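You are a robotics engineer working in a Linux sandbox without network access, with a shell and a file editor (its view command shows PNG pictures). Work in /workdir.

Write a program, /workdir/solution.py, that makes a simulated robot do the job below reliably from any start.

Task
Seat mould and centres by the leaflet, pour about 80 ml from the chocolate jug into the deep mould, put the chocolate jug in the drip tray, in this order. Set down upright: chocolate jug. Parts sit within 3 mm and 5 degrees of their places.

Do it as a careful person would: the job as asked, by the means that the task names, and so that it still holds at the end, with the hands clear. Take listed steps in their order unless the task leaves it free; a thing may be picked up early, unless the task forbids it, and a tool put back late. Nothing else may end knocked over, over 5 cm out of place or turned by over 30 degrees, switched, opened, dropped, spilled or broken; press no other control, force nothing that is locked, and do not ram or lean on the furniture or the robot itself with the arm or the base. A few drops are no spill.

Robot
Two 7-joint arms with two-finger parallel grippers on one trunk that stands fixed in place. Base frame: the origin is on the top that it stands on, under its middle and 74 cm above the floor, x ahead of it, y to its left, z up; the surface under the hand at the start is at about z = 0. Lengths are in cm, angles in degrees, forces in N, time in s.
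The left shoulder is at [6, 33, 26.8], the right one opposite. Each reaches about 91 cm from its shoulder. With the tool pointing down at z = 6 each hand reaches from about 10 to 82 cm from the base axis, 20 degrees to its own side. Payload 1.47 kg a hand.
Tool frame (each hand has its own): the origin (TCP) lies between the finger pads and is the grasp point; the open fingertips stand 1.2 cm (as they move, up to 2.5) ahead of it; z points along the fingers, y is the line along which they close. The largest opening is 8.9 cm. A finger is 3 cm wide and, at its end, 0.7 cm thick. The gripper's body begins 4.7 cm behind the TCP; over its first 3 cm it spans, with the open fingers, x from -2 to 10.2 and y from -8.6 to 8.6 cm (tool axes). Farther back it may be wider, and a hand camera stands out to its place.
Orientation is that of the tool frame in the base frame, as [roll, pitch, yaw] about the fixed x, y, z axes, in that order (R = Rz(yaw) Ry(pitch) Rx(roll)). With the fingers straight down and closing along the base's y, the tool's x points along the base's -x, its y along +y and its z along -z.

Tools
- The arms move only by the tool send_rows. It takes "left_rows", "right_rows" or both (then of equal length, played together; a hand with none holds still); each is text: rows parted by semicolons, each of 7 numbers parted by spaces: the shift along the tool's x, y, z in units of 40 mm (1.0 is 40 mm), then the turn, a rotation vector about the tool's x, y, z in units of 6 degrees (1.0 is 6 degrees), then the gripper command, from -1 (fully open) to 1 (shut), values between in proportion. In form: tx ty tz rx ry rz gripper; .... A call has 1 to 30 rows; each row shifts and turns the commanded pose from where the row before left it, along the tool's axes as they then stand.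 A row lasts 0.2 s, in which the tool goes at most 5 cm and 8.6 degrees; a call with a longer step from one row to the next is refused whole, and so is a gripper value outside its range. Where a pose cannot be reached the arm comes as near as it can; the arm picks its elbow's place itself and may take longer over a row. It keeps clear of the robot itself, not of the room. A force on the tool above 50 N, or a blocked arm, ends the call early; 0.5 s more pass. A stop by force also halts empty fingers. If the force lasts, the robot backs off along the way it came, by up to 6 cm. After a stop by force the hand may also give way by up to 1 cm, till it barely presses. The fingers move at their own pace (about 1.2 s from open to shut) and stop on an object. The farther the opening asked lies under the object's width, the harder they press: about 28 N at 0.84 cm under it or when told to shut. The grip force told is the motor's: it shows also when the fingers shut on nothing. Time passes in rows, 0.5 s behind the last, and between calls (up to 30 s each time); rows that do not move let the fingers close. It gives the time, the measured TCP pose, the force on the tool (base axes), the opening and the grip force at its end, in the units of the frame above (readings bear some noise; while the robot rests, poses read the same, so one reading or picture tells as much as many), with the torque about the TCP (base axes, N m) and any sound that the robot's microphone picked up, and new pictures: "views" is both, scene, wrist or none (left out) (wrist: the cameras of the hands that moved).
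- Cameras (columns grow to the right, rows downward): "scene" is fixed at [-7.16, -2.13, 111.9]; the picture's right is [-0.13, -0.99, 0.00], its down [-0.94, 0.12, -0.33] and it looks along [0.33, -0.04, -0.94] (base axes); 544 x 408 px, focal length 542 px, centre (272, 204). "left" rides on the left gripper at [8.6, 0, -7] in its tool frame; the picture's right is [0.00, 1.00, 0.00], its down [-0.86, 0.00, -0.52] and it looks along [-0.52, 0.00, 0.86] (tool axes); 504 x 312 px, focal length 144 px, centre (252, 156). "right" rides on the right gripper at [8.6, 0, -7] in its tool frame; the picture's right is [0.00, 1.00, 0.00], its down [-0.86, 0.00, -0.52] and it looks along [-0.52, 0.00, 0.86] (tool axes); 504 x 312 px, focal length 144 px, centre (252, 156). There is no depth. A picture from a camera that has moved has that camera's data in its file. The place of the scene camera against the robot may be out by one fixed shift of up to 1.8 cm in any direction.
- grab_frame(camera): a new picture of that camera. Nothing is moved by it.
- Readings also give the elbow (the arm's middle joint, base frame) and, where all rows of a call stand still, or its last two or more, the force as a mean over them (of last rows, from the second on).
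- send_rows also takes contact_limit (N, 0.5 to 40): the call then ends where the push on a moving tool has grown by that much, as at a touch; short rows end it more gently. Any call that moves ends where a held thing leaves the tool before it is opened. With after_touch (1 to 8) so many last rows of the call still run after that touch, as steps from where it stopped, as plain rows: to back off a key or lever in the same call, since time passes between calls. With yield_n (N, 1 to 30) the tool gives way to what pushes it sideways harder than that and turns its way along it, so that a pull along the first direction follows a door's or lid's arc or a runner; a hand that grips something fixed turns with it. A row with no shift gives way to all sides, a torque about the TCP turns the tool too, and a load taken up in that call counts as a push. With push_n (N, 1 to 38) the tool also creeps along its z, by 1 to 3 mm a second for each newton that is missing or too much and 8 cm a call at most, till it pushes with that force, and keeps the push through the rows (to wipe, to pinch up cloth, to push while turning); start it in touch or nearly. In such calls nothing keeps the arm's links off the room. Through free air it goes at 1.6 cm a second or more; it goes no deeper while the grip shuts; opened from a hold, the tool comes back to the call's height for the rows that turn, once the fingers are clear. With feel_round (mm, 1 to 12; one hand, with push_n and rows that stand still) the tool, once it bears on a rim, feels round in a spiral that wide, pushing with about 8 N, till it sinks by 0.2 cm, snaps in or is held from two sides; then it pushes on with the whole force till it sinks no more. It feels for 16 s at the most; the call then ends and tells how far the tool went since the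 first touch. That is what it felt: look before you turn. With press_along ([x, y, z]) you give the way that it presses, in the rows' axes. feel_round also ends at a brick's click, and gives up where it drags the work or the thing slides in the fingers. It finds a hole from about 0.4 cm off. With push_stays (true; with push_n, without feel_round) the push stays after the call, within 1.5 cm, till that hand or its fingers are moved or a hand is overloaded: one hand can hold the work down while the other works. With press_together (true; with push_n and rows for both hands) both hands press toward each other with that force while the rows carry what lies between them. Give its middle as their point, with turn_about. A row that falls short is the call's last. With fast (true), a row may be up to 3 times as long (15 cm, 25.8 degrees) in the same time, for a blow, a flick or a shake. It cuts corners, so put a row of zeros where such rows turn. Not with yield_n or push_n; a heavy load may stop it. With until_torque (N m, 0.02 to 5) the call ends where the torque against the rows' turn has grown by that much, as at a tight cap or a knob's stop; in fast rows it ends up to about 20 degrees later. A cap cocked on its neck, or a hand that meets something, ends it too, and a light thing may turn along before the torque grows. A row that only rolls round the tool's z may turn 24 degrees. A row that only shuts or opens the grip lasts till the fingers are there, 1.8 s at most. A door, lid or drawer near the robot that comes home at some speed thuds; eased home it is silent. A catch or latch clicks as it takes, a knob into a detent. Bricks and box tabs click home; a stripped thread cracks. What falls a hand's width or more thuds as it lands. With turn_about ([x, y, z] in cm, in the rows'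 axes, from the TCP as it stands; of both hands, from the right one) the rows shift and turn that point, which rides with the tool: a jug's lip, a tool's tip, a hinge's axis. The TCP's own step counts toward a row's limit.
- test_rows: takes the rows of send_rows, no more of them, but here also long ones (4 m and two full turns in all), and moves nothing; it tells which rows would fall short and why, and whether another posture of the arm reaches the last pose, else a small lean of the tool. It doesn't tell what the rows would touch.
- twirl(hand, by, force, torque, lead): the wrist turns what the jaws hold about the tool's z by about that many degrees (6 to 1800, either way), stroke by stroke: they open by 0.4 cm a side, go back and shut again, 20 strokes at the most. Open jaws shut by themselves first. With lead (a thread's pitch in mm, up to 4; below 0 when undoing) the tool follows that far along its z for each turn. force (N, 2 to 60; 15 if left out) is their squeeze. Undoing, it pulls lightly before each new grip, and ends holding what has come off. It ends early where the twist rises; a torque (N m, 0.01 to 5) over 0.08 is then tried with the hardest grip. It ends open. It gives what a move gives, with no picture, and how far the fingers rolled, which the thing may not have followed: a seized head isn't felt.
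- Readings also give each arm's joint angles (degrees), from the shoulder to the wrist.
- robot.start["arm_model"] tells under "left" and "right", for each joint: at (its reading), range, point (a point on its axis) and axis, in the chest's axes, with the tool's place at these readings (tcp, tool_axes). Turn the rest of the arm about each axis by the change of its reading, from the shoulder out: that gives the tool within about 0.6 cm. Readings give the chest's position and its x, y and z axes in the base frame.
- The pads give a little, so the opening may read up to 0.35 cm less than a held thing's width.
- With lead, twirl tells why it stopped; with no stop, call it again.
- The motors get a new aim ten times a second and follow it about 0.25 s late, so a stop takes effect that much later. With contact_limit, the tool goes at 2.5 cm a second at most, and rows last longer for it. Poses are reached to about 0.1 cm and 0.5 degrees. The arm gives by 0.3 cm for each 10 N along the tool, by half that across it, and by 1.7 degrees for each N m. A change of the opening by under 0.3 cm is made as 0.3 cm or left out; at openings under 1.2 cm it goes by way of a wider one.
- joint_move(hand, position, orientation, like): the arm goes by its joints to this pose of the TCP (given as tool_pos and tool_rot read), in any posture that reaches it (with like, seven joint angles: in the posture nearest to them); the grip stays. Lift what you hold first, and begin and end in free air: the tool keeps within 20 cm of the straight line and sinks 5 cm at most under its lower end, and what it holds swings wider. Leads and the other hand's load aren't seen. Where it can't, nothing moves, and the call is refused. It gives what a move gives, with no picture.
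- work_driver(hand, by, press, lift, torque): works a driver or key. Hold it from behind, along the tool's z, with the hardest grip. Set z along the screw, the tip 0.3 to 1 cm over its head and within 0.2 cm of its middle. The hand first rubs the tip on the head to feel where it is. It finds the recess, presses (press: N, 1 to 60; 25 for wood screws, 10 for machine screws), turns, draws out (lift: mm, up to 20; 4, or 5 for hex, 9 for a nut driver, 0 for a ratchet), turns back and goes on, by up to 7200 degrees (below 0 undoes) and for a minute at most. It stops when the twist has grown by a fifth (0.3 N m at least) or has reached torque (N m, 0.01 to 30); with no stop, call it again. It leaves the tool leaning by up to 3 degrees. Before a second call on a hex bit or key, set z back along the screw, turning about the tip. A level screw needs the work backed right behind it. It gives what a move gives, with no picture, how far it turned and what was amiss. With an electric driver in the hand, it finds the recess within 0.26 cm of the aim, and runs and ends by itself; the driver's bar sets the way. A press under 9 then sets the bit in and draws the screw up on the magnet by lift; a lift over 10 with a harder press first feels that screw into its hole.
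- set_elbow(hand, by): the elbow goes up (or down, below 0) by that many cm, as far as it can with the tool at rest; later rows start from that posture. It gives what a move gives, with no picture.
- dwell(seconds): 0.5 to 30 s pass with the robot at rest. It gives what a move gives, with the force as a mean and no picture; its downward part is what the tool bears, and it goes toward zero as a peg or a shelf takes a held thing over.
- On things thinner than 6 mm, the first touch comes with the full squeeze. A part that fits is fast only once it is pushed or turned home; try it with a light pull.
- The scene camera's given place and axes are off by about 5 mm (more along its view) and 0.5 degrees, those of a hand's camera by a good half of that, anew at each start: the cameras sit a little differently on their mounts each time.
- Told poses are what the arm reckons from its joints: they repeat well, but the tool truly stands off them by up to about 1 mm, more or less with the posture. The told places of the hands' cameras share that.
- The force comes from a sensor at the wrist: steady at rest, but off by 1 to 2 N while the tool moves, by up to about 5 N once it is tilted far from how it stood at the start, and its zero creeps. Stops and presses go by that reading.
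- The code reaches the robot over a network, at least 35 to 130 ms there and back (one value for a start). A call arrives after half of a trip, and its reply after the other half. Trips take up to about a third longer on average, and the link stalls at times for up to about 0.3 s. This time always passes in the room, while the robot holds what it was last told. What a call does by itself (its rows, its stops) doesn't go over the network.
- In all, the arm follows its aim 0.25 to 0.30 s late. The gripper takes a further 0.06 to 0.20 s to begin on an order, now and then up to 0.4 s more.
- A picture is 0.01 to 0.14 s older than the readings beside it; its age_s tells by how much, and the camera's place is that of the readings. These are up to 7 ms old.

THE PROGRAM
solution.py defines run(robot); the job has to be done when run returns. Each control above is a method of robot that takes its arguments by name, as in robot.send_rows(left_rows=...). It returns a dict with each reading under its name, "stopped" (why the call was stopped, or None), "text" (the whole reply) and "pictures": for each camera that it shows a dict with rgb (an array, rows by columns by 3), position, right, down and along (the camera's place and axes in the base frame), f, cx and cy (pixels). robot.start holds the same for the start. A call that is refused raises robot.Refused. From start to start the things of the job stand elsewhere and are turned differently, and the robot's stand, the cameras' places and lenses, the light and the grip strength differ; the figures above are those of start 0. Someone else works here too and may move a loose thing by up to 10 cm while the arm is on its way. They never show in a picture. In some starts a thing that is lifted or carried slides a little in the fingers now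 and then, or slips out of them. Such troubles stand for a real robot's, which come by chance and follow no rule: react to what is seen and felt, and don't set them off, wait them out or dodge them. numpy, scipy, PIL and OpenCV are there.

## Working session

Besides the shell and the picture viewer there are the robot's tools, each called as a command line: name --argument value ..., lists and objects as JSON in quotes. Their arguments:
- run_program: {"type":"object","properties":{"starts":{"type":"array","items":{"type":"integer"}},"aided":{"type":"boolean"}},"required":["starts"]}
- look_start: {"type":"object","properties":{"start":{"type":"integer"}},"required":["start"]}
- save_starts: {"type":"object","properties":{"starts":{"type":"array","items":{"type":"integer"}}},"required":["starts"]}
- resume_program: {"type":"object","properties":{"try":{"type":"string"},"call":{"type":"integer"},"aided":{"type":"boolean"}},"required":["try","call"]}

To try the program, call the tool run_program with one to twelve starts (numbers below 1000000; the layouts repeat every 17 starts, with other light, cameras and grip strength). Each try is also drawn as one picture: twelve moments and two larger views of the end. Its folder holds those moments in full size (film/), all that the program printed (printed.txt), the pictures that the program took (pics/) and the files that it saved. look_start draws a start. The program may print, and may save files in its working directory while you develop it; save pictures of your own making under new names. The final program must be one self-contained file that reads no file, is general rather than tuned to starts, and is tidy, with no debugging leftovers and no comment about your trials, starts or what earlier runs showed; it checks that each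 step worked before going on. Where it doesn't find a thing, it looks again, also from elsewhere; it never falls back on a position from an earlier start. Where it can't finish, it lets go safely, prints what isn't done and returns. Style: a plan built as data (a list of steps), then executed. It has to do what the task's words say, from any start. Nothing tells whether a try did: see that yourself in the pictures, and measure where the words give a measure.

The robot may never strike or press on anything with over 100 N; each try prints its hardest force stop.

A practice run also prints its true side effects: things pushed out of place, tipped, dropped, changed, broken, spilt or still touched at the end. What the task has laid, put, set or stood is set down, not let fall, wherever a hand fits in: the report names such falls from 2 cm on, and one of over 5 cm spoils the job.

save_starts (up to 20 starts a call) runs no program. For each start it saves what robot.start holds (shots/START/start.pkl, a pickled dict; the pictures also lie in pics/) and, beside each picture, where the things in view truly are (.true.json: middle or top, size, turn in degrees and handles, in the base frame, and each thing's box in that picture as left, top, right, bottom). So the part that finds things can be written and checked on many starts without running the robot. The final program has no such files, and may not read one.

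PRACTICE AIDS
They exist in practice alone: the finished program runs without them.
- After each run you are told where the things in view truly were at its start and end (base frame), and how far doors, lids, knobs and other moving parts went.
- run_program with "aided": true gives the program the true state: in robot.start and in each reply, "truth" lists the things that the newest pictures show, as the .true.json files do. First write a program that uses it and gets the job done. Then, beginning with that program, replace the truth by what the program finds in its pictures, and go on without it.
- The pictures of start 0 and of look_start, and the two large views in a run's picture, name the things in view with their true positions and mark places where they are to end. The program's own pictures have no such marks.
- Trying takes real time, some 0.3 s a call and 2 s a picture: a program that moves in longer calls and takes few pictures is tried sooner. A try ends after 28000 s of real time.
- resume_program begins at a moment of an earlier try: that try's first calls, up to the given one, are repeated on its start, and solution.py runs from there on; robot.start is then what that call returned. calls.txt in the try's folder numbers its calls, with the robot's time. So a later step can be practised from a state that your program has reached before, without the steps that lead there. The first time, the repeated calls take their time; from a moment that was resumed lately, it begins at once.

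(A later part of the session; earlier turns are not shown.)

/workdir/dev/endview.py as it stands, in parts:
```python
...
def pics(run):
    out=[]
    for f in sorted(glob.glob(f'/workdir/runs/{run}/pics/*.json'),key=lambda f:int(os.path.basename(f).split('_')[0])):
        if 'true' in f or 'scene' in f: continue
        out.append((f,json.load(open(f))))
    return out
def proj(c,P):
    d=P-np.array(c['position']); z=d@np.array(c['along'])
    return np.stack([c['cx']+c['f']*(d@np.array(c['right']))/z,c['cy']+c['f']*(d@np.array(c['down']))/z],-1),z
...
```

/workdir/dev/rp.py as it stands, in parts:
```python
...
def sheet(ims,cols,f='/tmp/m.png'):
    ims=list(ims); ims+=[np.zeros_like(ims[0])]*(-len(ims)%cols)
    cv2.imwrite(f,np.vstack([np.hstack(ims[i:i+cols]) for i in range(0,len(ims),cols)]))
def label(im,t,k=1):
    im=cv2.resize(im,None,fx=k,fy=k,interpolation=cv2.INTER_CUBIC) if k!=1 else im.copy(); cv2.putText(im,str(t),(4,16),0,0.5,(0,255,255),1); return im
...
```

```bash
cd /workdir && sed -n 330,470p solution.py && sed -n 720,945p solution.py
```

```text
BOARD = Prism(22.0, 17.0, 0.0, 0.8, 0.3)
TRAY = Prism(12.0, 10.0, 0.0, 1.35, 2.0)
TRAY_FLOOR = 0.4
CARRIER = Prism(25.0, 17.0, 0.0, 0.55)
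CARRIER_BARS = Prism(21.4, 14.0, 0.0, 1.4)
MOULD = Prism(19.8, 12.0, 0.0, 1.9)
MOULD_SQUASH = 0.86  # its width in a firm grip, as a share
MOULD_TABS = Prism(23.8, 3.5, 1.6, 1.9, 1.0)
MOULD_REST = Prism(19.4, 12.0, 0.0, 2.0)
CAVITY = Prism(3.8, 2.8, 0.35, 1.5)
CAVITIES = {(row, column): replace(CAVITY, x=4.6 * (column - 1.5), y=3.6 * (1 - row))
            for row in range(3) for column in range(4)}
JUG = cylinder(2.85, 0.0, 8.5)
JUG_BORE, JUG_FLOOR, SPOUT_LENGTH = 2.78, 0.1, 0.84
JUG_NARROWING = (0.0, 1.2), (2.64, JUG_BORE)  # heights, and the bore's radius at each
JUG_SPOUT = Prism(2.0, 2.0, 7.0, 8.5, 1.0, x=2.7)
JUG_HANDLE = Prism(3.6, 0.8, 2.4, 7.8, x=-4.6)
SHEET = Prism(42.0, 29.7, -0.1, 0.0, y=14.85)
SHEET_LEAN = Frame(np.zeros(3), turn(X, 61))
DRAWING_SCALE = 0.555  # of the leaflet's view from above
STEP_ICONS = ((-3.9, 19.4), (6.1, 19.6), (-24.1, 6.3))  # from the middle of that view
SHEET_STAND = Prism(42.0, 29.7, -14.0, 0.0, y=14.85)
WALL = Prism(60.0, 400.0, 0.0, 200.0, x=30.0)
UNEXPLORED = Prism(100.0, 200.0, 0.0, 26.5, x=74.0)  # the space over the table that a leaflet may take up
TRUNK = (cylinder(5.2, 0, 8), Prism(17.4, 6.2, 7.8, 10.6, 0.5, x=-1.5), Prism(20.0, 5.0, 10, 110, 2.0, x=-8.0))
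ARM_BASE = (cylinder(6.6, 0, 2), cylinder(5.2, 0, 32))

MOULD_WALLS = (replace(MOULD, high=CAVITY.high),
               *(replace(MOULD, wide=0.4, y=side * 5.8) for side in (1, -1)),
               *(replace(MOULD_TABS, long=2.4, x=side * 10.7) for side in (1, -1)),
               *(replace(MOULD, long=0.4, x=side * 9.7) for side in (1, -1)))
PARTS = {"board": (BOARD,), "tray": (TRAY,), "carrier": (CARRIER, CARRIER_BARS), "mould": MOULD_WALLS,
         "jug": (JUG, JUG_SPOUT, JUG_HANDLE), "leaflet": (SHEET_STAND,)}

LINK_RADIUS = 5.0
FULL_OPENING = 8.89
FINGER_WIDTH = 3.0
CAMERA_PLACE = np.array([8.6, 0.0, -7.0])
SIGHT_LINE = turn(Y, -10) @ Z


def fingertip(opening):
    """How far the fingertips stand ahead of the TCP."""
    return float(np.interp(opening, [0.0, 2.0, 3.2, 4.4, 5.7, FULL_OPENING], [2.53, 2.54, 2.49, 2.38, 2.18, 1.25]))


def grid(xs, ys, zs, *rest):
    return np.array([(*point, *rest) for point in itertools.product(xs, ys, zs)], float)


def hand_spheres(opening):
    """Spheres (x, y, z, radius) in tool axes that cover the hand; those of the bulky parts include a margin."""
    tip, inner = fingertip(opening), opening / 2
    across = np.linspace(-FINGER_WIDTH / 2, FINGER_WIDTH / 2, 5)
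    finger = np.concatenate([grid(across, [inner, inner + 0.7], [tip, tip - 0.9], 0.0),
                             grid(across[::2], [inner + 0.1, inner + 1.2], [tip - 2.0, tip - 3.4], 0.1),
                             grid([-0.8, 0.8], [inner + 1.5], [tip - 5.0], 1.3),
                             grid([-0.6, 0.6], [inner / 2 + 4.0], [-4.6], 1.6)])
    return np.concatenate([finger, finger * [1, -1, 1, 1],
                           grid([0], np.linspace(-6.6, 6.6, 7), [-7.0], 2.7),
                           [(8.6, 0, -7.2, 2.9), (7.0, 0, -10.0, 2.0), (5.5, 0, -13.0, 2.0)],
                           grid([0], [-2.5, 2.5], [-10.5], 4.0),
                           grid([-5.5], [-1.4, 0, 1.4], [-8.2, -10.0, -11.8], 0.4),
                           grid([0], [0], [-15.0, -19.0, -24.0], LINK_RADIUS)])


# ---------------------------------------------------------------- pictures


class Camera:
    """What has been learnt of a hand camera: its mounting error and how it shows the table's colour."""

    def __init__(self):
        self.error = np.zeros(6)
        self.table = None


HAND_BODY = grid([-2.0, 2.1], [-7.0, 7.0], [-4.6, -8.0])


def hand_hulls(opening):
    """Convex pieces, in tool axes, that hide the scene from the hand's own camera."""
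    tip, inner = fingertip(opening), opening / 2
    blade = grid([-1.5, 1.5], [inner, inner + 0.7], [tip, tip - 4.0])
    back = grid([-1.5, 1.5], [inner + 0.3, inner + 1.35], [tip - 1.9, tip - 5.5])
    link = np.concatenate([grid([-1.5, 1.8], [inner + 0.7, inner + 2.3], [tip - 4.0]),
                           grid([-1.5, 1.8], [min(inner + 0.7, 1.5 + inner / 2), 7.0 + inner / 2], [-6.0])])
    return [piece * (1, side, 1) for piece in (blade, back, link) for side in (1, -1)] + [HAND_BODY]


def strength(colours):
    return np.log(colours.max(-1) / colours.min(-1))


class View:
    """A picture from a hand camera, with its colours told relative to the table's."""

    def __init__(self, picture, camera, tool, opening):
        axes = np.array([picture["right"], picture["down"], picture["along"]]).T
        self.told = Frame(np.array(picture["position"]), Rotation.from_matrix(axes).as_matrix())
        self.focal, self.middle = picture["f"], np.array([picture["cx"], picture["cy"]]) - 0.5
        self.camera, self.tool, self.opening = camera, tool, opening
        self.rgb, self.images = picture["rgb"], {}

    def table_colour(self):
        """The commonest strong colour on the plane in front of the robot."""
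        pixels = self.project(grid(range(14, 56), range(-44, 45), [0.0]))
        colours = self.sample(self.rgb, pixels[self.shows(pixels)]) + 4
        strengths = strength(colours)
        return np.median(colours[abs(strengths - np.percentile(strengths, 75, method="nearest")) < 0.15], 0)

    @property
    def frame(self):
        return self.told.nudged(self.camera.error)

    @property
    def colours(self):
        return ((self.rgb + 4.0) / self.camera.table).astype(np.float32)

    def filtered(self, cue):
        if cue not in self.images:
            self.images[cue] = cue(self.colours)
        return self.images[cue]

    def project(self, points, error=None):
        local = (self.frame if error is None else self.told.nudged(error)).into(points)
        return local[..., :2] / np.maximum(local[..., 2:], 0.05) * self.focal + self.middle

    def cover(self, hulls, margin=2):
        """A mask of the pixels that some convex pieces take up."""
        mask = np.zeros(self.rgb.shape[:2], np.uint8)
        for hull in hulls:
            cv2.fillConvexPoly(mask, cv2.convexHull(self.project(hull).round().astype(np.int32)), 1)
        return cv2.dilate(mask, np.ones((2 * margin + 1,) * 2, np.uint8)) > 0

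    @cached_property
    def unhidden(self):
        return ~self.cover([self.tool.out(hull) for hull in hand_hulls(self.opening)])

    def past_fingers(self):
        """The view for a thing between the fingers, which they cannot hide."""
LEVEL, SHIFTS, ROUND, ROLLING = FREE[[0, 1, 5]], FREE[:3], FREE[:5], FREE[1:4]
CAMERA_DOUBT = np.array([0.3, 0.3, 0.4, 0.35, 0.35, 0.35])
POSE_DOUBT = 0.04
LEAST_SUPPORT = {"carrier": 0.83, "board": 0.6, "tray": 0.55, "mould": 0.5, "jug": 0.45}


def rim(prism, height, step=0.4):
    """Points round a prism at a height and the edge's direction there, with the outside on its right."""
    points, normals = prism.outline(step)
    return points + height * Z, np.cross(Z, normals)


def silhouette(prism, eye, step=0.4, creases=False):
    """The outer edges of a prism as seen from an eye; with creases also the rest of the face that is turned to it."""
    points, normals = prism.outline(step)
    facing, along = dot(eye - points, normals) > 0, np.cross(Z, normals)
    edges = []
    for height, way, open_face in ((prism.high, 1, eye[2] > prism.high), (prism.low, -1, eye[2] < prism.low)):
        shown = (facing != open_face) | (creases and open_face)
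        edges.append((points[shown] + height * Z, along[shown] * (way if open_face else -way)))
    if not prism.core.any() and facing.any():
        heights = np.arange(prism.low + step / 2, prism.high, step)[:, None] * Z
        spread = np.degrees(np.arccos(prism.corner / apart(eye, (0, 0))))
        edges += [(prism.corner * toward(bearing(eye) + way * spread) + heights, np.tile(way * Z, (len(heights), 1)))
                  for way in (1, -1)]
    return joined(edges)


def joined(edges):
    return tuple(np.concatenate(part) for part in zip(*edges))


def in_sight(points, eye, screens):
    """Which points are not behind one of some things."""
    rays = points[:, None] + unit(eye - points)[:, None] * np.arange(0.4, 12, 0.4)[:, None]
    return np.all([np.ones(len(points), bool)] + [thing.distance(rays).min(1) > 0.1 for thing in screens], 0)


@dataclass(frozen=True)
class Shape:
    """What is fitted: edges(eye) in a thing's own axes, across which cue(colours) falls by at least `contrast`."""

    edges: object
    cue: object
    contrast: float


class Trace:
    """The edge points of a shape and where, within some pixels of the expected place, one view shows them."""

    def __init__(self, view, shape, frame, reach, screens=()):
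        points, directions = shape.edges(frame.into(view.frame.pos))
        pixels = view.project(frame.out(points))
        along = unit(view.project(frame.out(points + 0.05 * directions)) - pixels)
        normals = along @ [[0, 1], [-1, 0]]
        shown = view.shows(pixels + 2 * normals) & view.shows(pixels - 2 * normals)
        shown &= in_sight(frame.out(points), view.frame.pos, screens)
        self.view, self.points, self.normals = view, points[shown], normals[shown]
        offsets = np.arange(-reach - 1.5, reach + 1.6, 0.5)
        lines = pixels[shown, None] + offsets[:, None] * self.normals[:, None]
        image = view.filtered(shape.cue)
        profile = np.mean([view.sample(image, lines + side * along[shown, None]) for side in (-1, 0, 1)], 0)
        fall = profile[:, :-4] - profile[:, 4:]
        fall = (fall if fall.ndim == 2 else length(fall)) * view.shows(lines[:, 2:-2])
        peak = (fall * np.exp(-(offsets[2:-2] / reach) ** 2 / 2))[:, 1:-1].argmax(1) + 1
        before, top, after = (fall[np.arange(len(peak)), peak + i] for i in (-1, 0, 1))
        between = np.clip((after - before) / np.maximum(4 * top - 2 * before - 2 * after, 1e-6), -1, 1)
        self.found = pixels[shown] + (offsets[peak + 2] + between / 2)[:, None] * self.normals
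        self.weights = ramp(top, shape.contrast / 2, shape.contrast)

    def misses(self, frame, error=None):
        return dot(self.view.project(frame.out(self.points), error) - self.found, self.normals)


@dataclass(frozen=True)
class Fit:
    """A measured frame, the share of the edges in sight that bear it out, and how many those are."""

    frame: Frame
    support: float
    count: int

    @staticmethod
    def of(frame, traces):
        hits = np.concatenate([trace.weights * ramp(abs(trace.misses(frame)), 1.4, 0.7) for trace in traces])
        return Fit(frame, hits.sum() / max(len(hits), 1), len(hits))


def best_of(fits):
    return max(fits, key=lambda found: found.support)


def softened(misses, scale):
    """Residuals whose squares grow ever more slowly beyond a scale, so that stray edges count little."""
    return np.sign(misses) * scale * np.sqrt(np.log1p((misses / scale) ** 2))


def sliding(frame):
    """The ways of a level shift."""
    return np.pad(frame.rot[:2], ((0, 0), (0, 3)))


def fit(shape, frame, views, ways, reaches, screens=()):
    """Changes a frame in some ways until a shape's edges lie on the pictures', sought within ever fewer pixels."""
    for reach in reaches:
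        traces = [Trace(view, shape, frame, reach, screens) for view in views]

        def residuals(change):
            moved = frame.nudged(change @ ways)
            return np.concatenate([*(trace.weights * softened(trace.misses(moved), reach / 4) for trace in traces),
                                   change @ ways * (1, 1, 1, 0.03, 0.03, 0.03)])

        frame = frame.nudged(least_squares(residuals, np.zeros(len(ways)), method="lm", xtol=1e-3).x @ ways)
    return Fit.of(frame, traces)


def calibrate(shape, frame, views):
    """Finds a camera's mounting error from views of one level thing; each may be off as the arm's pose may be."""
    camera = views[0].camera
    for reach in (8, 4, 2):
        traces = [Trace(view, shape, frame, reach) for view in views]

        def residuals(values):
            moved, error, slips = frame.nudged(values[:3] @ LEVEL), values[3:9], values[9:].reshape(-1, 6)
            misses = [trace.weights * softened(trace.misses(moved, error + slip * POSE_DOUBT), reach / 4) / 0.5
                      for trace, slip in zip(traces, slips)]
            return np.concatenate([*misses, error / CAMERA_DOUBT, slips.ravel()])

        values = least_squares(residuals, np.r_[0, 0, 0, camera.error, np.zeros(6 * len(views))], method="lm").x
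        frame, camera.error = frame.nudged(values[:3] @ LEVEL), values[3:9]
    return Fit.of(frame, traces)


def greyness(colours):
    return colours[..., 2] - colours[..., 0]


def glow(colours):
    """Unlike brightness, it has its edge half way up a blurred step from dark to light."""
    return colours[..., 0] + colours[..., 1]


def darkness(colours):
    return -brightness(colours)


def shade_and_hue(colours):
    red, green, blue = np.moveaxis(np.log(colours + (0.1, 0.15, 0.25)), -1, 0)
    return np.stack([0.8 * green, 2 * (red - green), blue - green], -1)


def blueness(colours):
    return np.log(colours[..., 2] + 0.2)


def lack_of_brown(colours):
    """Blind to white glints."""
    return colours[..., 2] * np.exp(WHITE_HUE.sum()) - colours[..., 0]


def jug_rim(eye):
    """Both edges of the jug's bright rim, which runs out into the spout and looks wider from afar."""
    def ring(way, angles):
        radius = 2.83 + way * 0.0085 * length(eye - JUG.high * Z) + SPOUT_LENGTH * np.exp(-(angles / 21) ** 2)
        return toward(angles) * radius[:, None] + JUG.high * Z

    around = np.arange(-178.0, 180, 4)
    return joined((ring(way, angles), way * unit(ring(way, angles + 1) - ring(way, angles - 1)))
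                  for way, angles in ((1, around), (-1, around[abs(around) > 40])))


def cavity_rims(squash=1.0):
    points, directions = joined(rim(cavity, cavity.high, 0.7) for cavity in CAVITIES.values())
    return points * (1, squash, 1), directions


def flat_shape(edges, cue, contrast):
    return Shape(lambda eye: edges, cue, contrast)


SHAPES = {
    "carrier": flat_shape(rim(CARRIER, CARRIER.high, 0.8), greyness, 0.3),
    "mould": flat_shape(cavity_rims(), darkness, 0.2),
    "held mould": flat_shape(cavity_rims(MOULD_SQUASH), darkness, 0.2),
    "jug": Shape(jug_rim, blueness, 0.3),
    "board": flat_shape(rim(BOARD, BOARD.high, 0.8), greyness, 0.3),
    "tray": flat_shape(rim(TRAY, TRAY.high, 0.5), greyness, 0.3),
    "centre": Shape(lambda eye: silhouette(cylinder(1.02, -0.95, 0.95), eye, 0.25, True), shade_and_hue, 0.25),
    "standing centre": Shape(lambda eye: silhouette(cylinder(1.02, -0.75, 1.0), eye, 0.25, True), shade_and_hue, 0.25),
    "seated centre": flat_shape(rim(cylinder(1.02, 0, 0), 1.04, 0.25), glow, 0.25),
}


def slid_jug(view, jug):
    """The fit of a jug in the hand that is about at a frame, or has slid down from there."""
    found = fit(SHAPES["jug"], jug, [view], SHIFTS, (5, 3, 2))
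    if found.support > 0.7:
        return found
    return best_of(fit(SHAPES["jug"], jug.nudged(-slide * FREE[2]), [view], SHIFTS, (7, 4, 3, 2))
                   for slide in np.arange(0, 4.1, 0.5))


def chocolate_level(view, jug):
    """How high the chocolate stands in the jug, from the edge of its surface; None if that does not show."""
    eye, outward = jug.into(view.frame.pos), toward(np.arange(0, 360, 4))
    levels = np.arange(0, JUG.high - 1.5, 0.04)[:, None, None]
    edges = np.interp(levels, *JUG_NARROWING) * outward + levels * Z
    pixels = view.project(jug.out(edges))
    at_mouth = edges + (JUG.high - levels) / (eye[2] - levels) * (eye - edges)
    shown = (length(at_mouth[..., :2]) < JUG_BORE - 0.3) & view.shows(pixels)
    across = 1.2 * unit(view.project(jug.out(edges + 0.05 * outward)) - pixels)
    inside, outside = (view.sample(view.filtered(lack_of_brown), pixels + side * across) for side in (-1, 1))
    scores = (np.clip((inside - outside) / 0.12, -1, 1) * shown).sum(1) / np.maximum(shown.sum(1), 25)
    return levels.flat[scores.argmax()] if scores.max() > 0.25 else None


# ---------------------------------------------------------------- the arms

TRAVEL_ROOM, WIDE_BERTH = 1.0, 3.5  # the least gap round a moving hand, and the gap that an empty one tries to keep
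LINK_ROOM = 0.8
SHOULDER_BULGE, PARKED_RADIUS = 8.7, 6.4
HOVER = 4.0
SHOULDER_UP = -np.eye(7)[1]
MOST_EFFORT, MOST_USES = 3.0, 4
STEADY, GENTLE, SLOW, CREEP = (2.0, 6.0), (1.0, 4.0), (0.45, 1.2), (0.18, 1.0)  # cm and degrees a row
```

```bash
cd /workdir && sed -n 1473,1692p solution.py && sed -n 1955,2160p solution.py; cat dev/rp.py; cat dev/endview2.py
```

```text
class Bench(Rig):
    """The robot with all that it has found and done."""

    def __init__(self, robot):
        super().__init__(robot)
        self.recipe, self.views = [], []
        self.seated, self.doubts, self.mould_in_doubt = {}, Counter(), False
        self.mould_play = np.zeros(6)  # the shift and turn that would centre the seated mould on the carrier
        self.first_fill = None

    def __getitem__(self, name):
        return next(thing for thing in self.things if thing.name == name)

    @property
    def centres(self):
        return [thing for thing in self.things if thing.name in LOOKS]

    def seat(self, cavity):
        """Where the middle of a centre belongs: in its cavity, making up for half of the mould's play."""
        pocket = CAVITIES[cavity]
        return self["mould"].frame.nudged(self.mould_play / 2).out([pocket.x, pocket.y, pocket.low - CENTRE.low])

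    def screens(self, thing):
        """The things that may hide part of a thing."""
        return [other for other in self.things if other is not thing and other.name in ("mould", "jug", *LOOKS)
                and other.distance(thing.frame.pos) < thing.radius + 5]

    def floor(self, points):
        """The height of what a centre would stand on."""
        heights = np.zeros(points.shape[:-1])
        for name, part in (("board", BOARD), ("carrier", CARRIER), ("mould", replace(MOULD, high=CAVITY.high))):
            frame = self[name].frame
            heights = np.where(flat_distance([part], frame.into(points)) < 0, frame.pos[2] + part.high, heights)
        in_cavity = flat_distance(CAVITIES.values(), self["mould"].frame.into(points)) < 0
        return heights - in_cavity * (CAVITY.high - CAVITY.low)

    def free_places(self, near, clearance, but=None):
        """Places on the bare table with so much room round them, the nearest first."""
        points = grid(range(18, 80, 3), range(-60, 61, 3), [0.0])
        points = points[np.minimum(self.inland(points) - 2, self.gaps(points + 0.5 * Z, (TABLE, but))) > clearance]
        return points[length(points - at_height(near, 0)).argsort()]

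    # Looking for things

    def overview(self):
        views = []
        for arm in self.arms:
            for x, y, heading, pitch in OVERLOOKS:
                side = arm.model.side
                with suppress(Blocked):
                    arm.go(Pose(np.array([x, side * y, arm.home.pos[2]]), side * heading, pitch))
                    views.append(arm.look())
        return views

    def lookouts(self, distance, near):
        """Views of one part of the table after another."""
        points = grid(range(14, 100, 22), range(-55, 56, 22), [0.0])
        points = points[self.table.distance(points) < 1]
        for point in points[length(points - near).argsort()]:
            with suppress(Blocked):
                yield self.observe(point, distance)

    def spot(self, name, chart):
        """The level frame at which a chart shows a thing on the table, or None; a plate is not where another is."""
        sign, allowed = SIGNS[name], self.table.distance(chart.points) < 0.01
        for thing in self.things:
            if name in PLATES and thing.name in PLATES - {name}:
                allowed &= thing.distance(chart.points) > 0.01
        frame, score = chart.match(chart.layer(sign.looks, sign.height), sign.stencil, sign.reach, sign.yaws, allowed)
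        return frame if score > sign.least else None

    def find(self, name, views):
        """Where on the table a thing is; while some views do not show it, more are taken from elsewhere."""
        views, lookouts = list(views), self.lookouts(42, self.table.frame.pos)
        while True:
            frame = self.spot(name, Chart(views[-8:]))
            if frame:
                return frame
            views.append(next(lookouts, None))
            if views[-1] is None:
                raise Setback(f"the {name} is nowhere to be seen")

    def measure(self, thing, views, ways=LEVEL, reaches=(6, 3, 2)):
        """Corrects a thing's frame from some views and returns whether they bear it out."""
        squashed = thing.name == "mould" and any(arm.held is thing for arm in self.arms)
        shape = SHAPES["held mould" if squashed else thing.name]
        found = best_of(fit(shape, thing.frame, views, ways, some, self.screens(thing)) for some in (reaches, (3, 2)))
        if found.support < LEAST_SUPPORT[thing.name] or found.count < 30:
            return False
        thing.frame = found.frame
        return True

    def check_place(self, name, view, ways=LEVEL, leeway=0.6, reaches=(6, 3, 2)):
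        """Measures a thing again, which has to be about where it was."""
        thing = self[name]
        before = thing.frame
        if not self.measure(thing, [view], ways, reaches) or apart(thing.frame.pos, before.pos) > leeway:
            thing.frame = before
            raise Setback(f"the {name} is not where it was")

    def locate(self, name, distance=22.0):
        """Looks at a thing from above, wherever it has got to, measures it and returns the view."""
        thing = self[name]
        for farther in (0, 0, 12, None, 0):
            if farther is None:
                self.move(thing, self.find(name, self.overview()))
                continue
            aim = at_height(thing.frame.pos, SIGNS[name].height)
            view = self.observe(aim, distance + farther)
            frame = self.spot(name, Chart.around([view], aim, 28, 0.4))
            if frame:
                self.move(thing, frame)
                ways = FREE if name == "mould" else LEVEL
                if apart(frame.pos, aim) < 4 and self.measure(thing, [view], ways, (8, 5, 3, 2)):
                    if name == "jug":
                        self.orient_jug(view)
                    return view
        raise Setback(f"the {name} cannot be made out")

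    def orient_jug(self, view):
        """Measures the jug anew, on the table or in the tray, with its spout wherever that fits best."""
        jug = self["jug"]
        place = at_height(jug.frame.pos, TRAY_FLOOR * (self["tray"].distance(jug.frame.pos) < 0.5))
        place = fit(SHAPES["jug"], Frame.level(place, jug.frame.yaw), [view], SHIFTS[:2], (4, 2)).frame.pos
        jug.frame = best_of(fit(SHAPES["jug"], Frame.level(place, yaw), [view], LEVEL, (3, 2))
                            for yaw in range(0, 360, 12)).frame

    @staticmethod
    def move(thing, frame):
        """Notes a rough new place; all but the jug look the same when turned half round."""
        yaw = thing.frame.yaw + wrap(frame.yaw - thing.frame.yaw, 360 if thing.name == "jug" else 180)
        thing.frame = Frame.level(at_height(frame.pos, thing.frame.pos[2]), yaw)

    # Keeping count of the centres

    def notice_centres(self, chart):
        """Adds the centres that a chart newly shows, forgets loose ones that it lacks, and returns its blobs."""
        chart.views = [view.without(self["leaflet"]) for view in chart.views]
        allowed = self.table.distance(chart.points) < 0.01
        for thing in self.things + self.fixtures:
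            if thing.name not in (*LOOKS, *PLATES, "mould"):
                allowed &= thing.distance(chart.points + 2 * Z) > (3.0 if thing.name == "jug" else 0.6)
        blobs = list(chart.centres(allowed))
        unseen = chart.points[np.isnan(chart.layer(green, 2.0))]
        for centre in self.centres:
            place = at_height(centre.frame.pos, 0)
            in_view = (length(place - chart.points.mean((0, 1))) < 0.3 * chart.step * len(chart.points)
                       and length(unseen - place).min(initial=9) > 1.5)
            there = any(kind == centre.name and apart(blob, place) < 2.0 for kind, blob in blobs)
            if in_view and not there and centre not in self.seated.values():
                self.things.remove(centre)
        for kind, blob in blobs:
            if all(apart(blob, centre.frame.pos) > 2.2 + 0.6 * (kind == centre.name) for centre in self.centres):
                self.things.append(Thing(kind, Frame.level(at_height(blob, self.floor(blob) + 1), 0), (CENTRE,)))
        return blobs

    def loose_centre(self, kind):
        """The unseated centre of a kind that is nearest to the mould; if none is known, the table is searched."""
        mould = self["mould"].frame.pos
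        lookouts = self.lookouts(26, mould)
        while True:
            loose = [centre for centre in self.centres
                     if centre.name == kind and centre not in self.seated.values() and self.doubts[centre] < 2]
            if loose:
                return min(loose, key=lambda centre: (self.doubts[centre], apart(centre.frame.pos, mould)))
            view = next(lookouts, None)
            if view is None:
                self.doubts.clear()
                raise Setback(f"no {kind} centre is left to be seen")
            self.notice_centres(Chart.around([view], view.frame.pos, 20, 0.3))

    def refit(self, centre, views):
        """Fits a centre again at the height and in the attitude that it is thought to have."""
        upright = "seated centre" if self["mould"].distance(centre.frame.pos) < 0 else "standing centre"
        shape = SHAPES[upright if centre.frame.tilt < 3 else "centre"]
        return fit(shape, centre.frame, views, sliding(centre.frame), (4, 2.5, 2), self.screens(centre))

    def study(self, centre):
        """Finds out exactly where and how a centre stands or lies, and returns the views that show it."""
        blobs = []
        with suppress(Blocked):
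            view = self.observe(centre.frame.pos, 17)
            blobs = [blob for kind, blob in self.notice_centres(Chart.around([view], centre.frame.pos, 14, 0.25))
                     if kind == centre.name and apart(blob, centre.frame.pos) < 2.0]
        if not blobs:
            self.things = [thing for thing in self.things if thing is not centre]
            raise Setback(f"the {centre.name} centre is not to be seen where it was")
        blob = min(blobs, key=lambda blob: apart(blob, centre.frame.pos))
        centre.frame = Frame.level(at_height(blob, self.floor(blob) + 1), 0)
        standing = self.refit(centre, [view])
        reach = 0.9 if self["mould"].distance(blob) < 2 else 2.0
        floors = self.floor(standing.frame.pos + reach * toward(np.arange(0, 360, 30)))
        lying = best_of(fit(SHAPES["centre"], frame, [view], ROLLING, (3, 2)) for frame in lying_at(centre.frame.pos))
        if standing.support > max(0.7, lying.support + 0.1) and np.ptp(floors) < 0.1:
            centre.frame = standing.frame
            return [view]

        views = [view]
        for turned in (0, 90):
            along = bearing(lying.frame.rot[:, 2]) + turned
            heading = self.active.azimuth(blob) + wrap(along - self.active.azimuth(blob), 180)
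            with suppress(Blocked):
                views.append(self.observe(centre.frame.pos, 16, heading, 45))
        best = best_of(fit(SHAPES["centre"], frame, views, ROUND, (4, 3, 2, 2), self.screens(centre))
                       for frame in (standing.frame, *lying_at(lying.frame.pos)))
        if best.support < 0.55:
            self.doubts[centre] += 1
            raise Setback(f"the {centre.name} centre cannot be made out")
        place, axis = best.frame.pos, best.frame.rot[:, 2] * np.sign(best.frame.rot[2, 2])
        lean, rest = np.degrees(np.arccos(axis[2])), self.floor(place) + 1
        if abs(place[2] - rest) < 0.4 and lean < 10:
            centre.frame = Frame.level(at_height(place, rest), 0)
            centre.frame = self.refit(centre, views).frame
        elif abs(place[2] - rest) < 0.4 and lean > 78:
            centre.frame = leaning(at_height(place, rest), bearing(axis), 90)
        else:
            centre.frame = leaning(place, bearing(axis), lean)
        return views


HELD_STANDING = np.array([0.0, 0.0, TIPS + 0.3])  # held by its top, so that the fingers stay above the dividers
SEAT_TOLERANCE, SEAT_SUPPORT = 0.16, 0.6


def seat_miss(bench, centre, cavity):
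    """How far a centre is from its place; infinite unless it stands."""
    return length(centre.frame.pos - bench.seat(cavity)) if centre.frame.tilt < 3 else np.inf


def deliveries(bench, centre, cavity):
    """Ways of taking a standing centre straight to its cavity."""
    mould = bench["mould"]
    for arm in bench.arms:
        goals = []
        for turned in (90, 270, 0, 180):
            goal = pose_with(HELD_STANDING, bench.seat(cavity), mould.frame.yaw + turned)
            toil = arm.toil(goal, RELEASE, (centre, mould, bench["carrier"])) + 2.0 * (turned % 180 == 0)
            goals.append((toil, arm.twist(goal), turned))
        for turned in range(0, 360, 15) if min(goals)[0] < np.inf else ():
            grip = pose_with(HELD_STANDING, centre.frame.pos, mould.frame.yaw + turned)
            onward, seat_turned = min((toil + abs(twist - arm.twist(grip)) / 200, way) for toil, twist, way in goals)
            toil = arm.toil(grip, RELEASE, (centre,))
            yield toil + onward + 0.4 * (arm is not bench.active), arm, grip, seat_turned


def pinch(bench, arm, centre):
    """Closes the fingers on a centre no farther than it takes to hold it."""
    for opening in np.arange(PINCHES[centre.name], 1.66, -0.05):
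        arm.grip(opening)
        bench.dwell(0.5)
        if arm.squeeze() > 0.42:
            middle = arm.frame.out(arm.frame.into(centre.frame.pos) * (1, 0, 1))
            centre.frame = replace(centre.frame, pos=middle)
            arm.take(centre)
            return
        arm.grip(RELEASE)
    raise Setback(f"the {centre.name} centre is not between the fingers")


def pick_centre(bench, arm, centre, grip):
    """Grips a centre, looking before and after, and lifts it."""
    wide = OPENINGS[centre.name]
    arm.grip(wide if arm.room(frames_of([grip, grip.raised(1.5)]), wide, (centre,)) > 0.3 else RELEASE)
    arm.go(grip.raised(HOVER), [grip])
    found = bench.refit(centre, [arm.look()])
    shift = found.frame.pos - centre.frame.pos
    if found.support < 0.4 or length(shift) > 0.5:
        raise Setback(f"the {centre.name} centre is no longer where it was")
    centre.frame = found.frame
    if arm.feel(grip.moved(shift), 3.0):
        raise Setback(f"a finger met something by the {centre.name} centre")
    see_centre_in_hand(bench, arm, centre)
    pinch(bench, arm, centre)
    lift(arm)


def see_centre_in_hand(bench, arm, centre):
    """Checks that a centre is between the fingers where it is thought to be, and returns the view."""
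    view = arm.look()
    found = bench.refit(centre, [view])
    if found.support < 0.25 or abs((found.frame.pos - centre.frame.pos) @ arm.frame.rot[:, 0]) > 0.35:
        raise Setback(f"the {centre.name} centre is not where it should be between the fingers")
    return view


def deliver(bench, centre, cavity, arm, grip, turned):
    """Sets a standing centre into its cavity and measures where it stands there."""
    mould = bench["mould"]

    def goal():
        return pose_with(arm.hold.pos, bench.seat(cavity), mould.frame.yaw + turned)

    pick_centre(bench, arm, centre, grip)
    bring(arm, goal())
    check_mould(bench, see_centre_in_hand(bench, arm, centre))
    if arm.feel(goal().raised(0.35), 3.0, 1.2):
        raise Setback(f"the {centre.name} centre met something above its cavity")
    arm.settle(goal().raised(0.35))
    lower(arm, goal(), 3.0)
    arm.let_go(RELEASE)
    arm.rise(HOVER, GENTLE)
    view = arm.look()
    check_mould(bench, view)
    centre.frame = Frame.level(at_height(centre.frame.pos, bench.seat(cavity)[2]), 0)
    found = bench.refit(centre, [view])
    if found.support < SEAT_SUPPORT:
        raise Setback(f"the {centre.name} centre does not stand in its cavity")
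    centre.frame = found.frame


def check_mould(bench, view):
    bench.mould_in_doubt = True
    bench.check_place("mould", view, reaches=(4, 2))
    bench.mould_in_doubt = False


def restaging_grips(centre):
    """Grips (cost, pose, pitch) after which a centre, set down at that pitch, stands or else lies as before."""
    axis, lean = centre.frame.rot[:, 2], centre.frame.tilt

    def grip(heading, pitch, depth, slide=0.0):
        return pose_with((slide, 0, TIPS - depth), centre.frame.pos, heading, pitch)

    if lean < 60:
        for heading in range(0, 360, 15) if lean < 3 else (bearing(axis), bearing(axis) + 180):
            righting = np.degrees(np.arctan2(axis @ toward(heading), axis[2]))
            for pitch, depth in itertools.product((0, -12, 12, -24, 24, 36), (0.2, -0.3)):
                yield abs(pitch) / 30 - depth, grip(heading, pitch, depth), np.clip(pitch + righting, -20, 60)
    if lean >= 60:
        for heading in (bearing(axis), bearing(axis) + 180):
            rise = wrap(np.degrees(np.arctan2(axis[2], axis @ toward(heading))), 180)
            for pitch, depth in ((-10, 0.55), (-10, 0.35), (0, 0.55)):
                upright = pitch + 90 - rise
                if upright < 92:
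                    yield upright / 90 - depth, grip(heading, pitch, depth, -0.6), min(upright, 66)
    if lean >= 3:
        for turned, pitch, depth in itertools.product(range(0, 360, 90), (0, -15, 15), (0.5, 0.0, -0.35)):
            if turned % 180 or depth > 0 or lean < 60:
                yield 5 + abs(pitch) / 20 - depth, grip(bearing(axis) + turned, pitch, depth), pitch


def restage(bench, centre):
    """Moves a centre that cannot be delivered as it is to a free place, and stands it up if the grip allows."""
    ways = [(cost + arm.toil(grip, RELEASE, (centre,)), arm, grip, pitch)
            for cost, grip, pitch in restaging_grips(centre) for arm in bench.arms]
    for _ in range(12):
        way = bench.choose(ways)
        if not way:
            break
        arm, grip, pitch = way
        hold = grip.frame.inverse() @ centre.frame
        goals = resting_poses(bench, arm, centre, hold, pitch, 4.5, (0, 25, -25))
        if goals:
            pick_centre(bench, arm, centre, grip)
            set_down(arm, handiest(bench, arm, goals))
            return
        ways = [way for way in ways if way[1] is not arm or way[3] != pitch]
    raise Setback(f"the {centre.name} centre cannot be gripped where it is")


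def seat_centre(bench, kind, cavity):
    if bench.mould_in_doubt:
        refind_mould(bench)
    centre = bench.loose_centre(kind)
    bench.study(centre)
    for _ in range(6):
        way = centre.frame.tilt < 3 and bench.choose(deliveries(bench, centre, cavity))
        if way:
            deliver(bench, centre, cavity, *way)
        else:
            restage(bench, centre)
            bench.study(centre)
        if seat_miss(bench, centre, cavity) < SEAT_TOLERANCE:
            bench.seated[cavity] = centre
            return
    raise Setback(f"the {kind} centre does not come to stand in its place")


def refind_mould(bench):
    """Finds the mould anew, with the centres that are in it."""
    mould = bench["mould"]
    view = bench.locate("mould")
    if not (mould_is_seated(bench, view) or mould_is_seated(bench, bench.locate("carrier", 26))):
        seat_mould(bench)
    for cavity, centre in bench.seated.items():
        centre.frame = Frame.level(bench.seat(cavity), 0)
    bench.mould_in_doubt = False


def check_centres(bench):
    """Looks at the filled mould from two sides and seats again any centre that has left its place."""
    refind_mould(bench)
    mould = bench["mould"]
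    views = [bench.observe(mould.frame.pos + 2 * Z, 18, mould.frame.yaw + turned, 25) for turned in (90, 270)]
    if not bench.measure(mould, views):
        raise Setback("the mould cannot be made out")
    astray = []
    for cavity, kind in bench.recipe:
        centre = bench.seated.get(cavity)
        found = centre and bench.refit(centre, views)
        stands = found and found.support > SEAT_SUPPORT
        if stands:
            centre.frame = found.frame
        if not stands or seat_miss(bench, centre, cavity) > SEAT_TOLERANCE + 0.07:
            astray.append((cavity, kind))
    for cavity, kind in astray:
        bench.seated.pop(cavity, None)
        seat_centre(bench, kind, cavity)
    if astray:
        raise Setback("some centres had to be seated again")


# ---------------------------------------------------------------- the jug

GRIP_HEIGHT, JUG_HOVER = 6.5, 7.0
LIP = np.array([2.82 + SPOUT_LENGTH, 0.0, JUG.high])
MOST_TILT = 89.9
JUG_AREA = np.pi * JUG_BORE ** 2
CLINGING = 14.5  # what stays in a tilted jug beyond the level of its lip
TRAY_LEEWAY = Prism(5.0, 3.0, -1.0, 1.0, 0.8)  # where on the tray's floor the jug's axis may stand
ANY_SLANT = tuple(itertools.product((0, 180, 30, -30, 150, 210), (0, 20, 35)))  # turn and pitch of grips
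POURING_SLANTS = ((0, 25), (0, 35), (0, 45), (0, 55))
ROUNDABOUT = 20.0  # the cost of a way on which the jug would have to swing high


def kept_at(tilt):
"""replay helpers for S.pkl written by dev/log.py"""
import pickle,sys,glob,os
from sol import *
np.set_printoptions(suppress=True,precision=2,linewidth=200)
def load(run): return pickle.load(open(glob.glob(f'/workdir/runs/{run}*/S.pkl')[0],'rb'))
def view(s,cam=None):
    v=View.__new__(View); v.told=Frame(*s['told']); v.focal=s['focal']; v.middle=s['middle']; v.tool=Frame(*s['tool']); v.opening=s['opening']; v.rgb=s['rgb']; v.images={}
    if cam is None: cam=Camera(); cam.error=s['error']; cam.table=s['table']
    v.camera=cam; return v
def true(s,name,pos=None):
    c=[t for t in s['truth'] or [] if name in t['name']]
    return c[0] if pos is None else min(c,key=lambda t:apart(t.get('centre',t.get('top')),pos))
class Fake:
    class Refused(Exception): pass
    def __init__(s,n=0): s.start=pickle.load(open(f'/workdir/shots/{n}/start.pkl','rb'))
def bench_at(s,n=0):
    b=Bench(Fake(n))
    for name,pos,rot in s['things']: b.things.append(Thing(name,Frame(pos,rot),PARTS.get(name,(MOULD_REST,) if name=='rest' else (CENTRE,))))
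    return b
def bgr(s): return np.ascontiguousarray(s['rgb'][:,:,::-1])
def sheet(ims,cols,f='/tmp/m.png'):
    ims=list(ims); ims+=[np.zeros_like(ims[0])]*(-len(ims)%cols)
    cv2.imwrite(f,np.vstack([np.hstack(ims[i:i+cols]) for i in range(0,len(ims),cols)]))
def label(im,t,k=1):
    im=cv2.resize(im,None,fx=k,fy=k,interpolation=cv2.INTER_CUBIC) if k!=1 else im.copy(); cv2.putText(im,str(t),(4,16),0,0.5,(0,255,255),1); return im
def crop(s,p,r=40,k=3,t=''):
    u,v=view(s).project(np.array(p,float)).round().astype(int); im=cv2.copyMakeBorder(bgr(s),300,300,300,300,0); u=np.clip(u,-200,700);v=np.clip(v,-200,500)
    return label(im[v+300-r:v+300+r,u+300-r:u+300+r],t,k)
class Sim:
    """kinematic stand-in for the robot: prints what is asked"""
    class Refused(Exception): pass
    def __init__(s,run):
        s.start=pickle.load(open(glob.glob(f'/workdir/runs/{run}*/start.pkl')[0],'rb')); s.quiet=False
    def put(s,arm,q):
        f=arm.model.tools(np.array(q,float)[None])[0]; h=arm.hand
        r={f'{h}_tool_pos':f.pos,f'{h}_tool_rot':Rotation.from_matrix(f.rot).as_euler('xyz',degrees=True),f'{h}_joint angles':np.array(q,float),'stopped':None}
        s.b.readings.update(r); return r
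    def joint_move(s,hand,position,orientation,like):
        a=s.b.arms[hand=='right']; p=Pose.of(a.model.tools(np.array(like)[None])[0])
        if not s.quiet: print(' joint',hand,np.round(like).astype(int),p.pos,f'h{p.heading:.0f} p{p.pitch:.0f} stray {a.stray(a.posture,np.array(like)):.1f}')
        return s.put(a,like)
    def send_rows(s,left_rows=None,right_rows=None,**k):
        a=s.b.arms[left_rows is None]; f=a.frame; fs=[]
        for r in (left_rows or right_rows).split(';'):
            v=np.array(r.split(),float); f=f.nudged(np.r_[v[:3]*4,v[3:6]*6]); fs.append(f)
        q=a.model.track(a.posture,fs)[-1]; p=Pose.of(f)
        if not s.quiet: print(' rows',a.hand,len(fs),q.round().astype(int),p.pos,f'h{p.heading:.0f} p{p.pitch:.0f}')
        return s.put(a,q)
    def dwell(s,seconds): return {}
def world(run,i):
    """bench as it stood at view i of a run, the other arm at home"""
    s=load(run)[i]; r=Sim(run); b=r.b=Bench(r)
    for name,pos,rot in s['things']: b.things.append(Thing(name,Frame(pos,rot),PARTS.get(name,(MOULD_REST,) if name=='rest' else (CENTRE,))))
    b.fixtures+=[Thing('wall',Frame(*w),(WALL,)) for w in s['walls']]
    b.table=Thing('table',Frame(*s['top'][:2]),(Prism(*s['top'][2:],-1.,0.),))
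    for a in b.arms:
        if a.hand==s['hand']: r.put(a,s['q']); b.active=a; a.asked=s['opening']
        else: r.put(a,a.easiest(a.home)[0])
    return b,b.active,s
"""largest late view of the mould, rectified at the centres' tops, after aligning it on the cavity grid; fitted seat errors"""
from endview import *
ims=[]
for a in sys.argv[2:]:
    s,v=a.split(':'); x,y,yaw=map(float,v.split(',')[:3]); F=Frame.level([x,y,0],yaw); best=None
    P=pics(f'{sys.argv[1]}_start{s}')
    for n in (22,34,50,70):
        for i,(f,c) in enumerate(P[-n:]):
            uv,z=proj(c,F.out([[-10,-6,2],[10,-6,2],[10,6,2],[-10,6,2]]))
            if (z>3).all() and (uv[:,0]>0).all() and (uv[:,0]<504).all() and (uv[:,1]>0).all() and (uv[:,1]<235).all():
                area=cv2.contourArea(uv.astype('f4'))
                if area>2500 and (best is None or area>best[0]): best=(area,f,c)
        if best: break
    ims.append(label(cv2.convertScaleAbs(ortho(best[1],best[2],F,2.7),alpha=1.5),f'{s} {os.path.basename(best[1])} of {os.path.basename(P[-1][0])}') if best else np.zeros((288,416,3),'u1'))
sheet(ims,3)
```

```bash
cd /workdir && cat > dev/own.py <<'EOF'
"""list the pictures of an unaided run that show the whole mould: own.py RUN START x y"""
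from endview import *
P=pics(f'{sys.argv[1]}_start{sys.argv[2]}'); x,y=map(float,sys.argv[3:5])
ims=[]
for f,c in P:
    uv,z=proj(c,np.array([[x,y,2.]]))
    if z[0]>3 and 120<uv[0,0]<384 and 40<uv[0,1]<230 and z[0]<32:
        ims.append(label(cv2.resize(cv2.imread(f[:-4]+'png'),None,fx=.5,fy=.5,interpolation=cv2.INTER_AREA),os.path.basename(f)[:-5]))
print(len(ims)); sheet(ims[-48:],6)
EOF
./py dev/own.py 065 999983 28.1 4.3
```

```text
70
```

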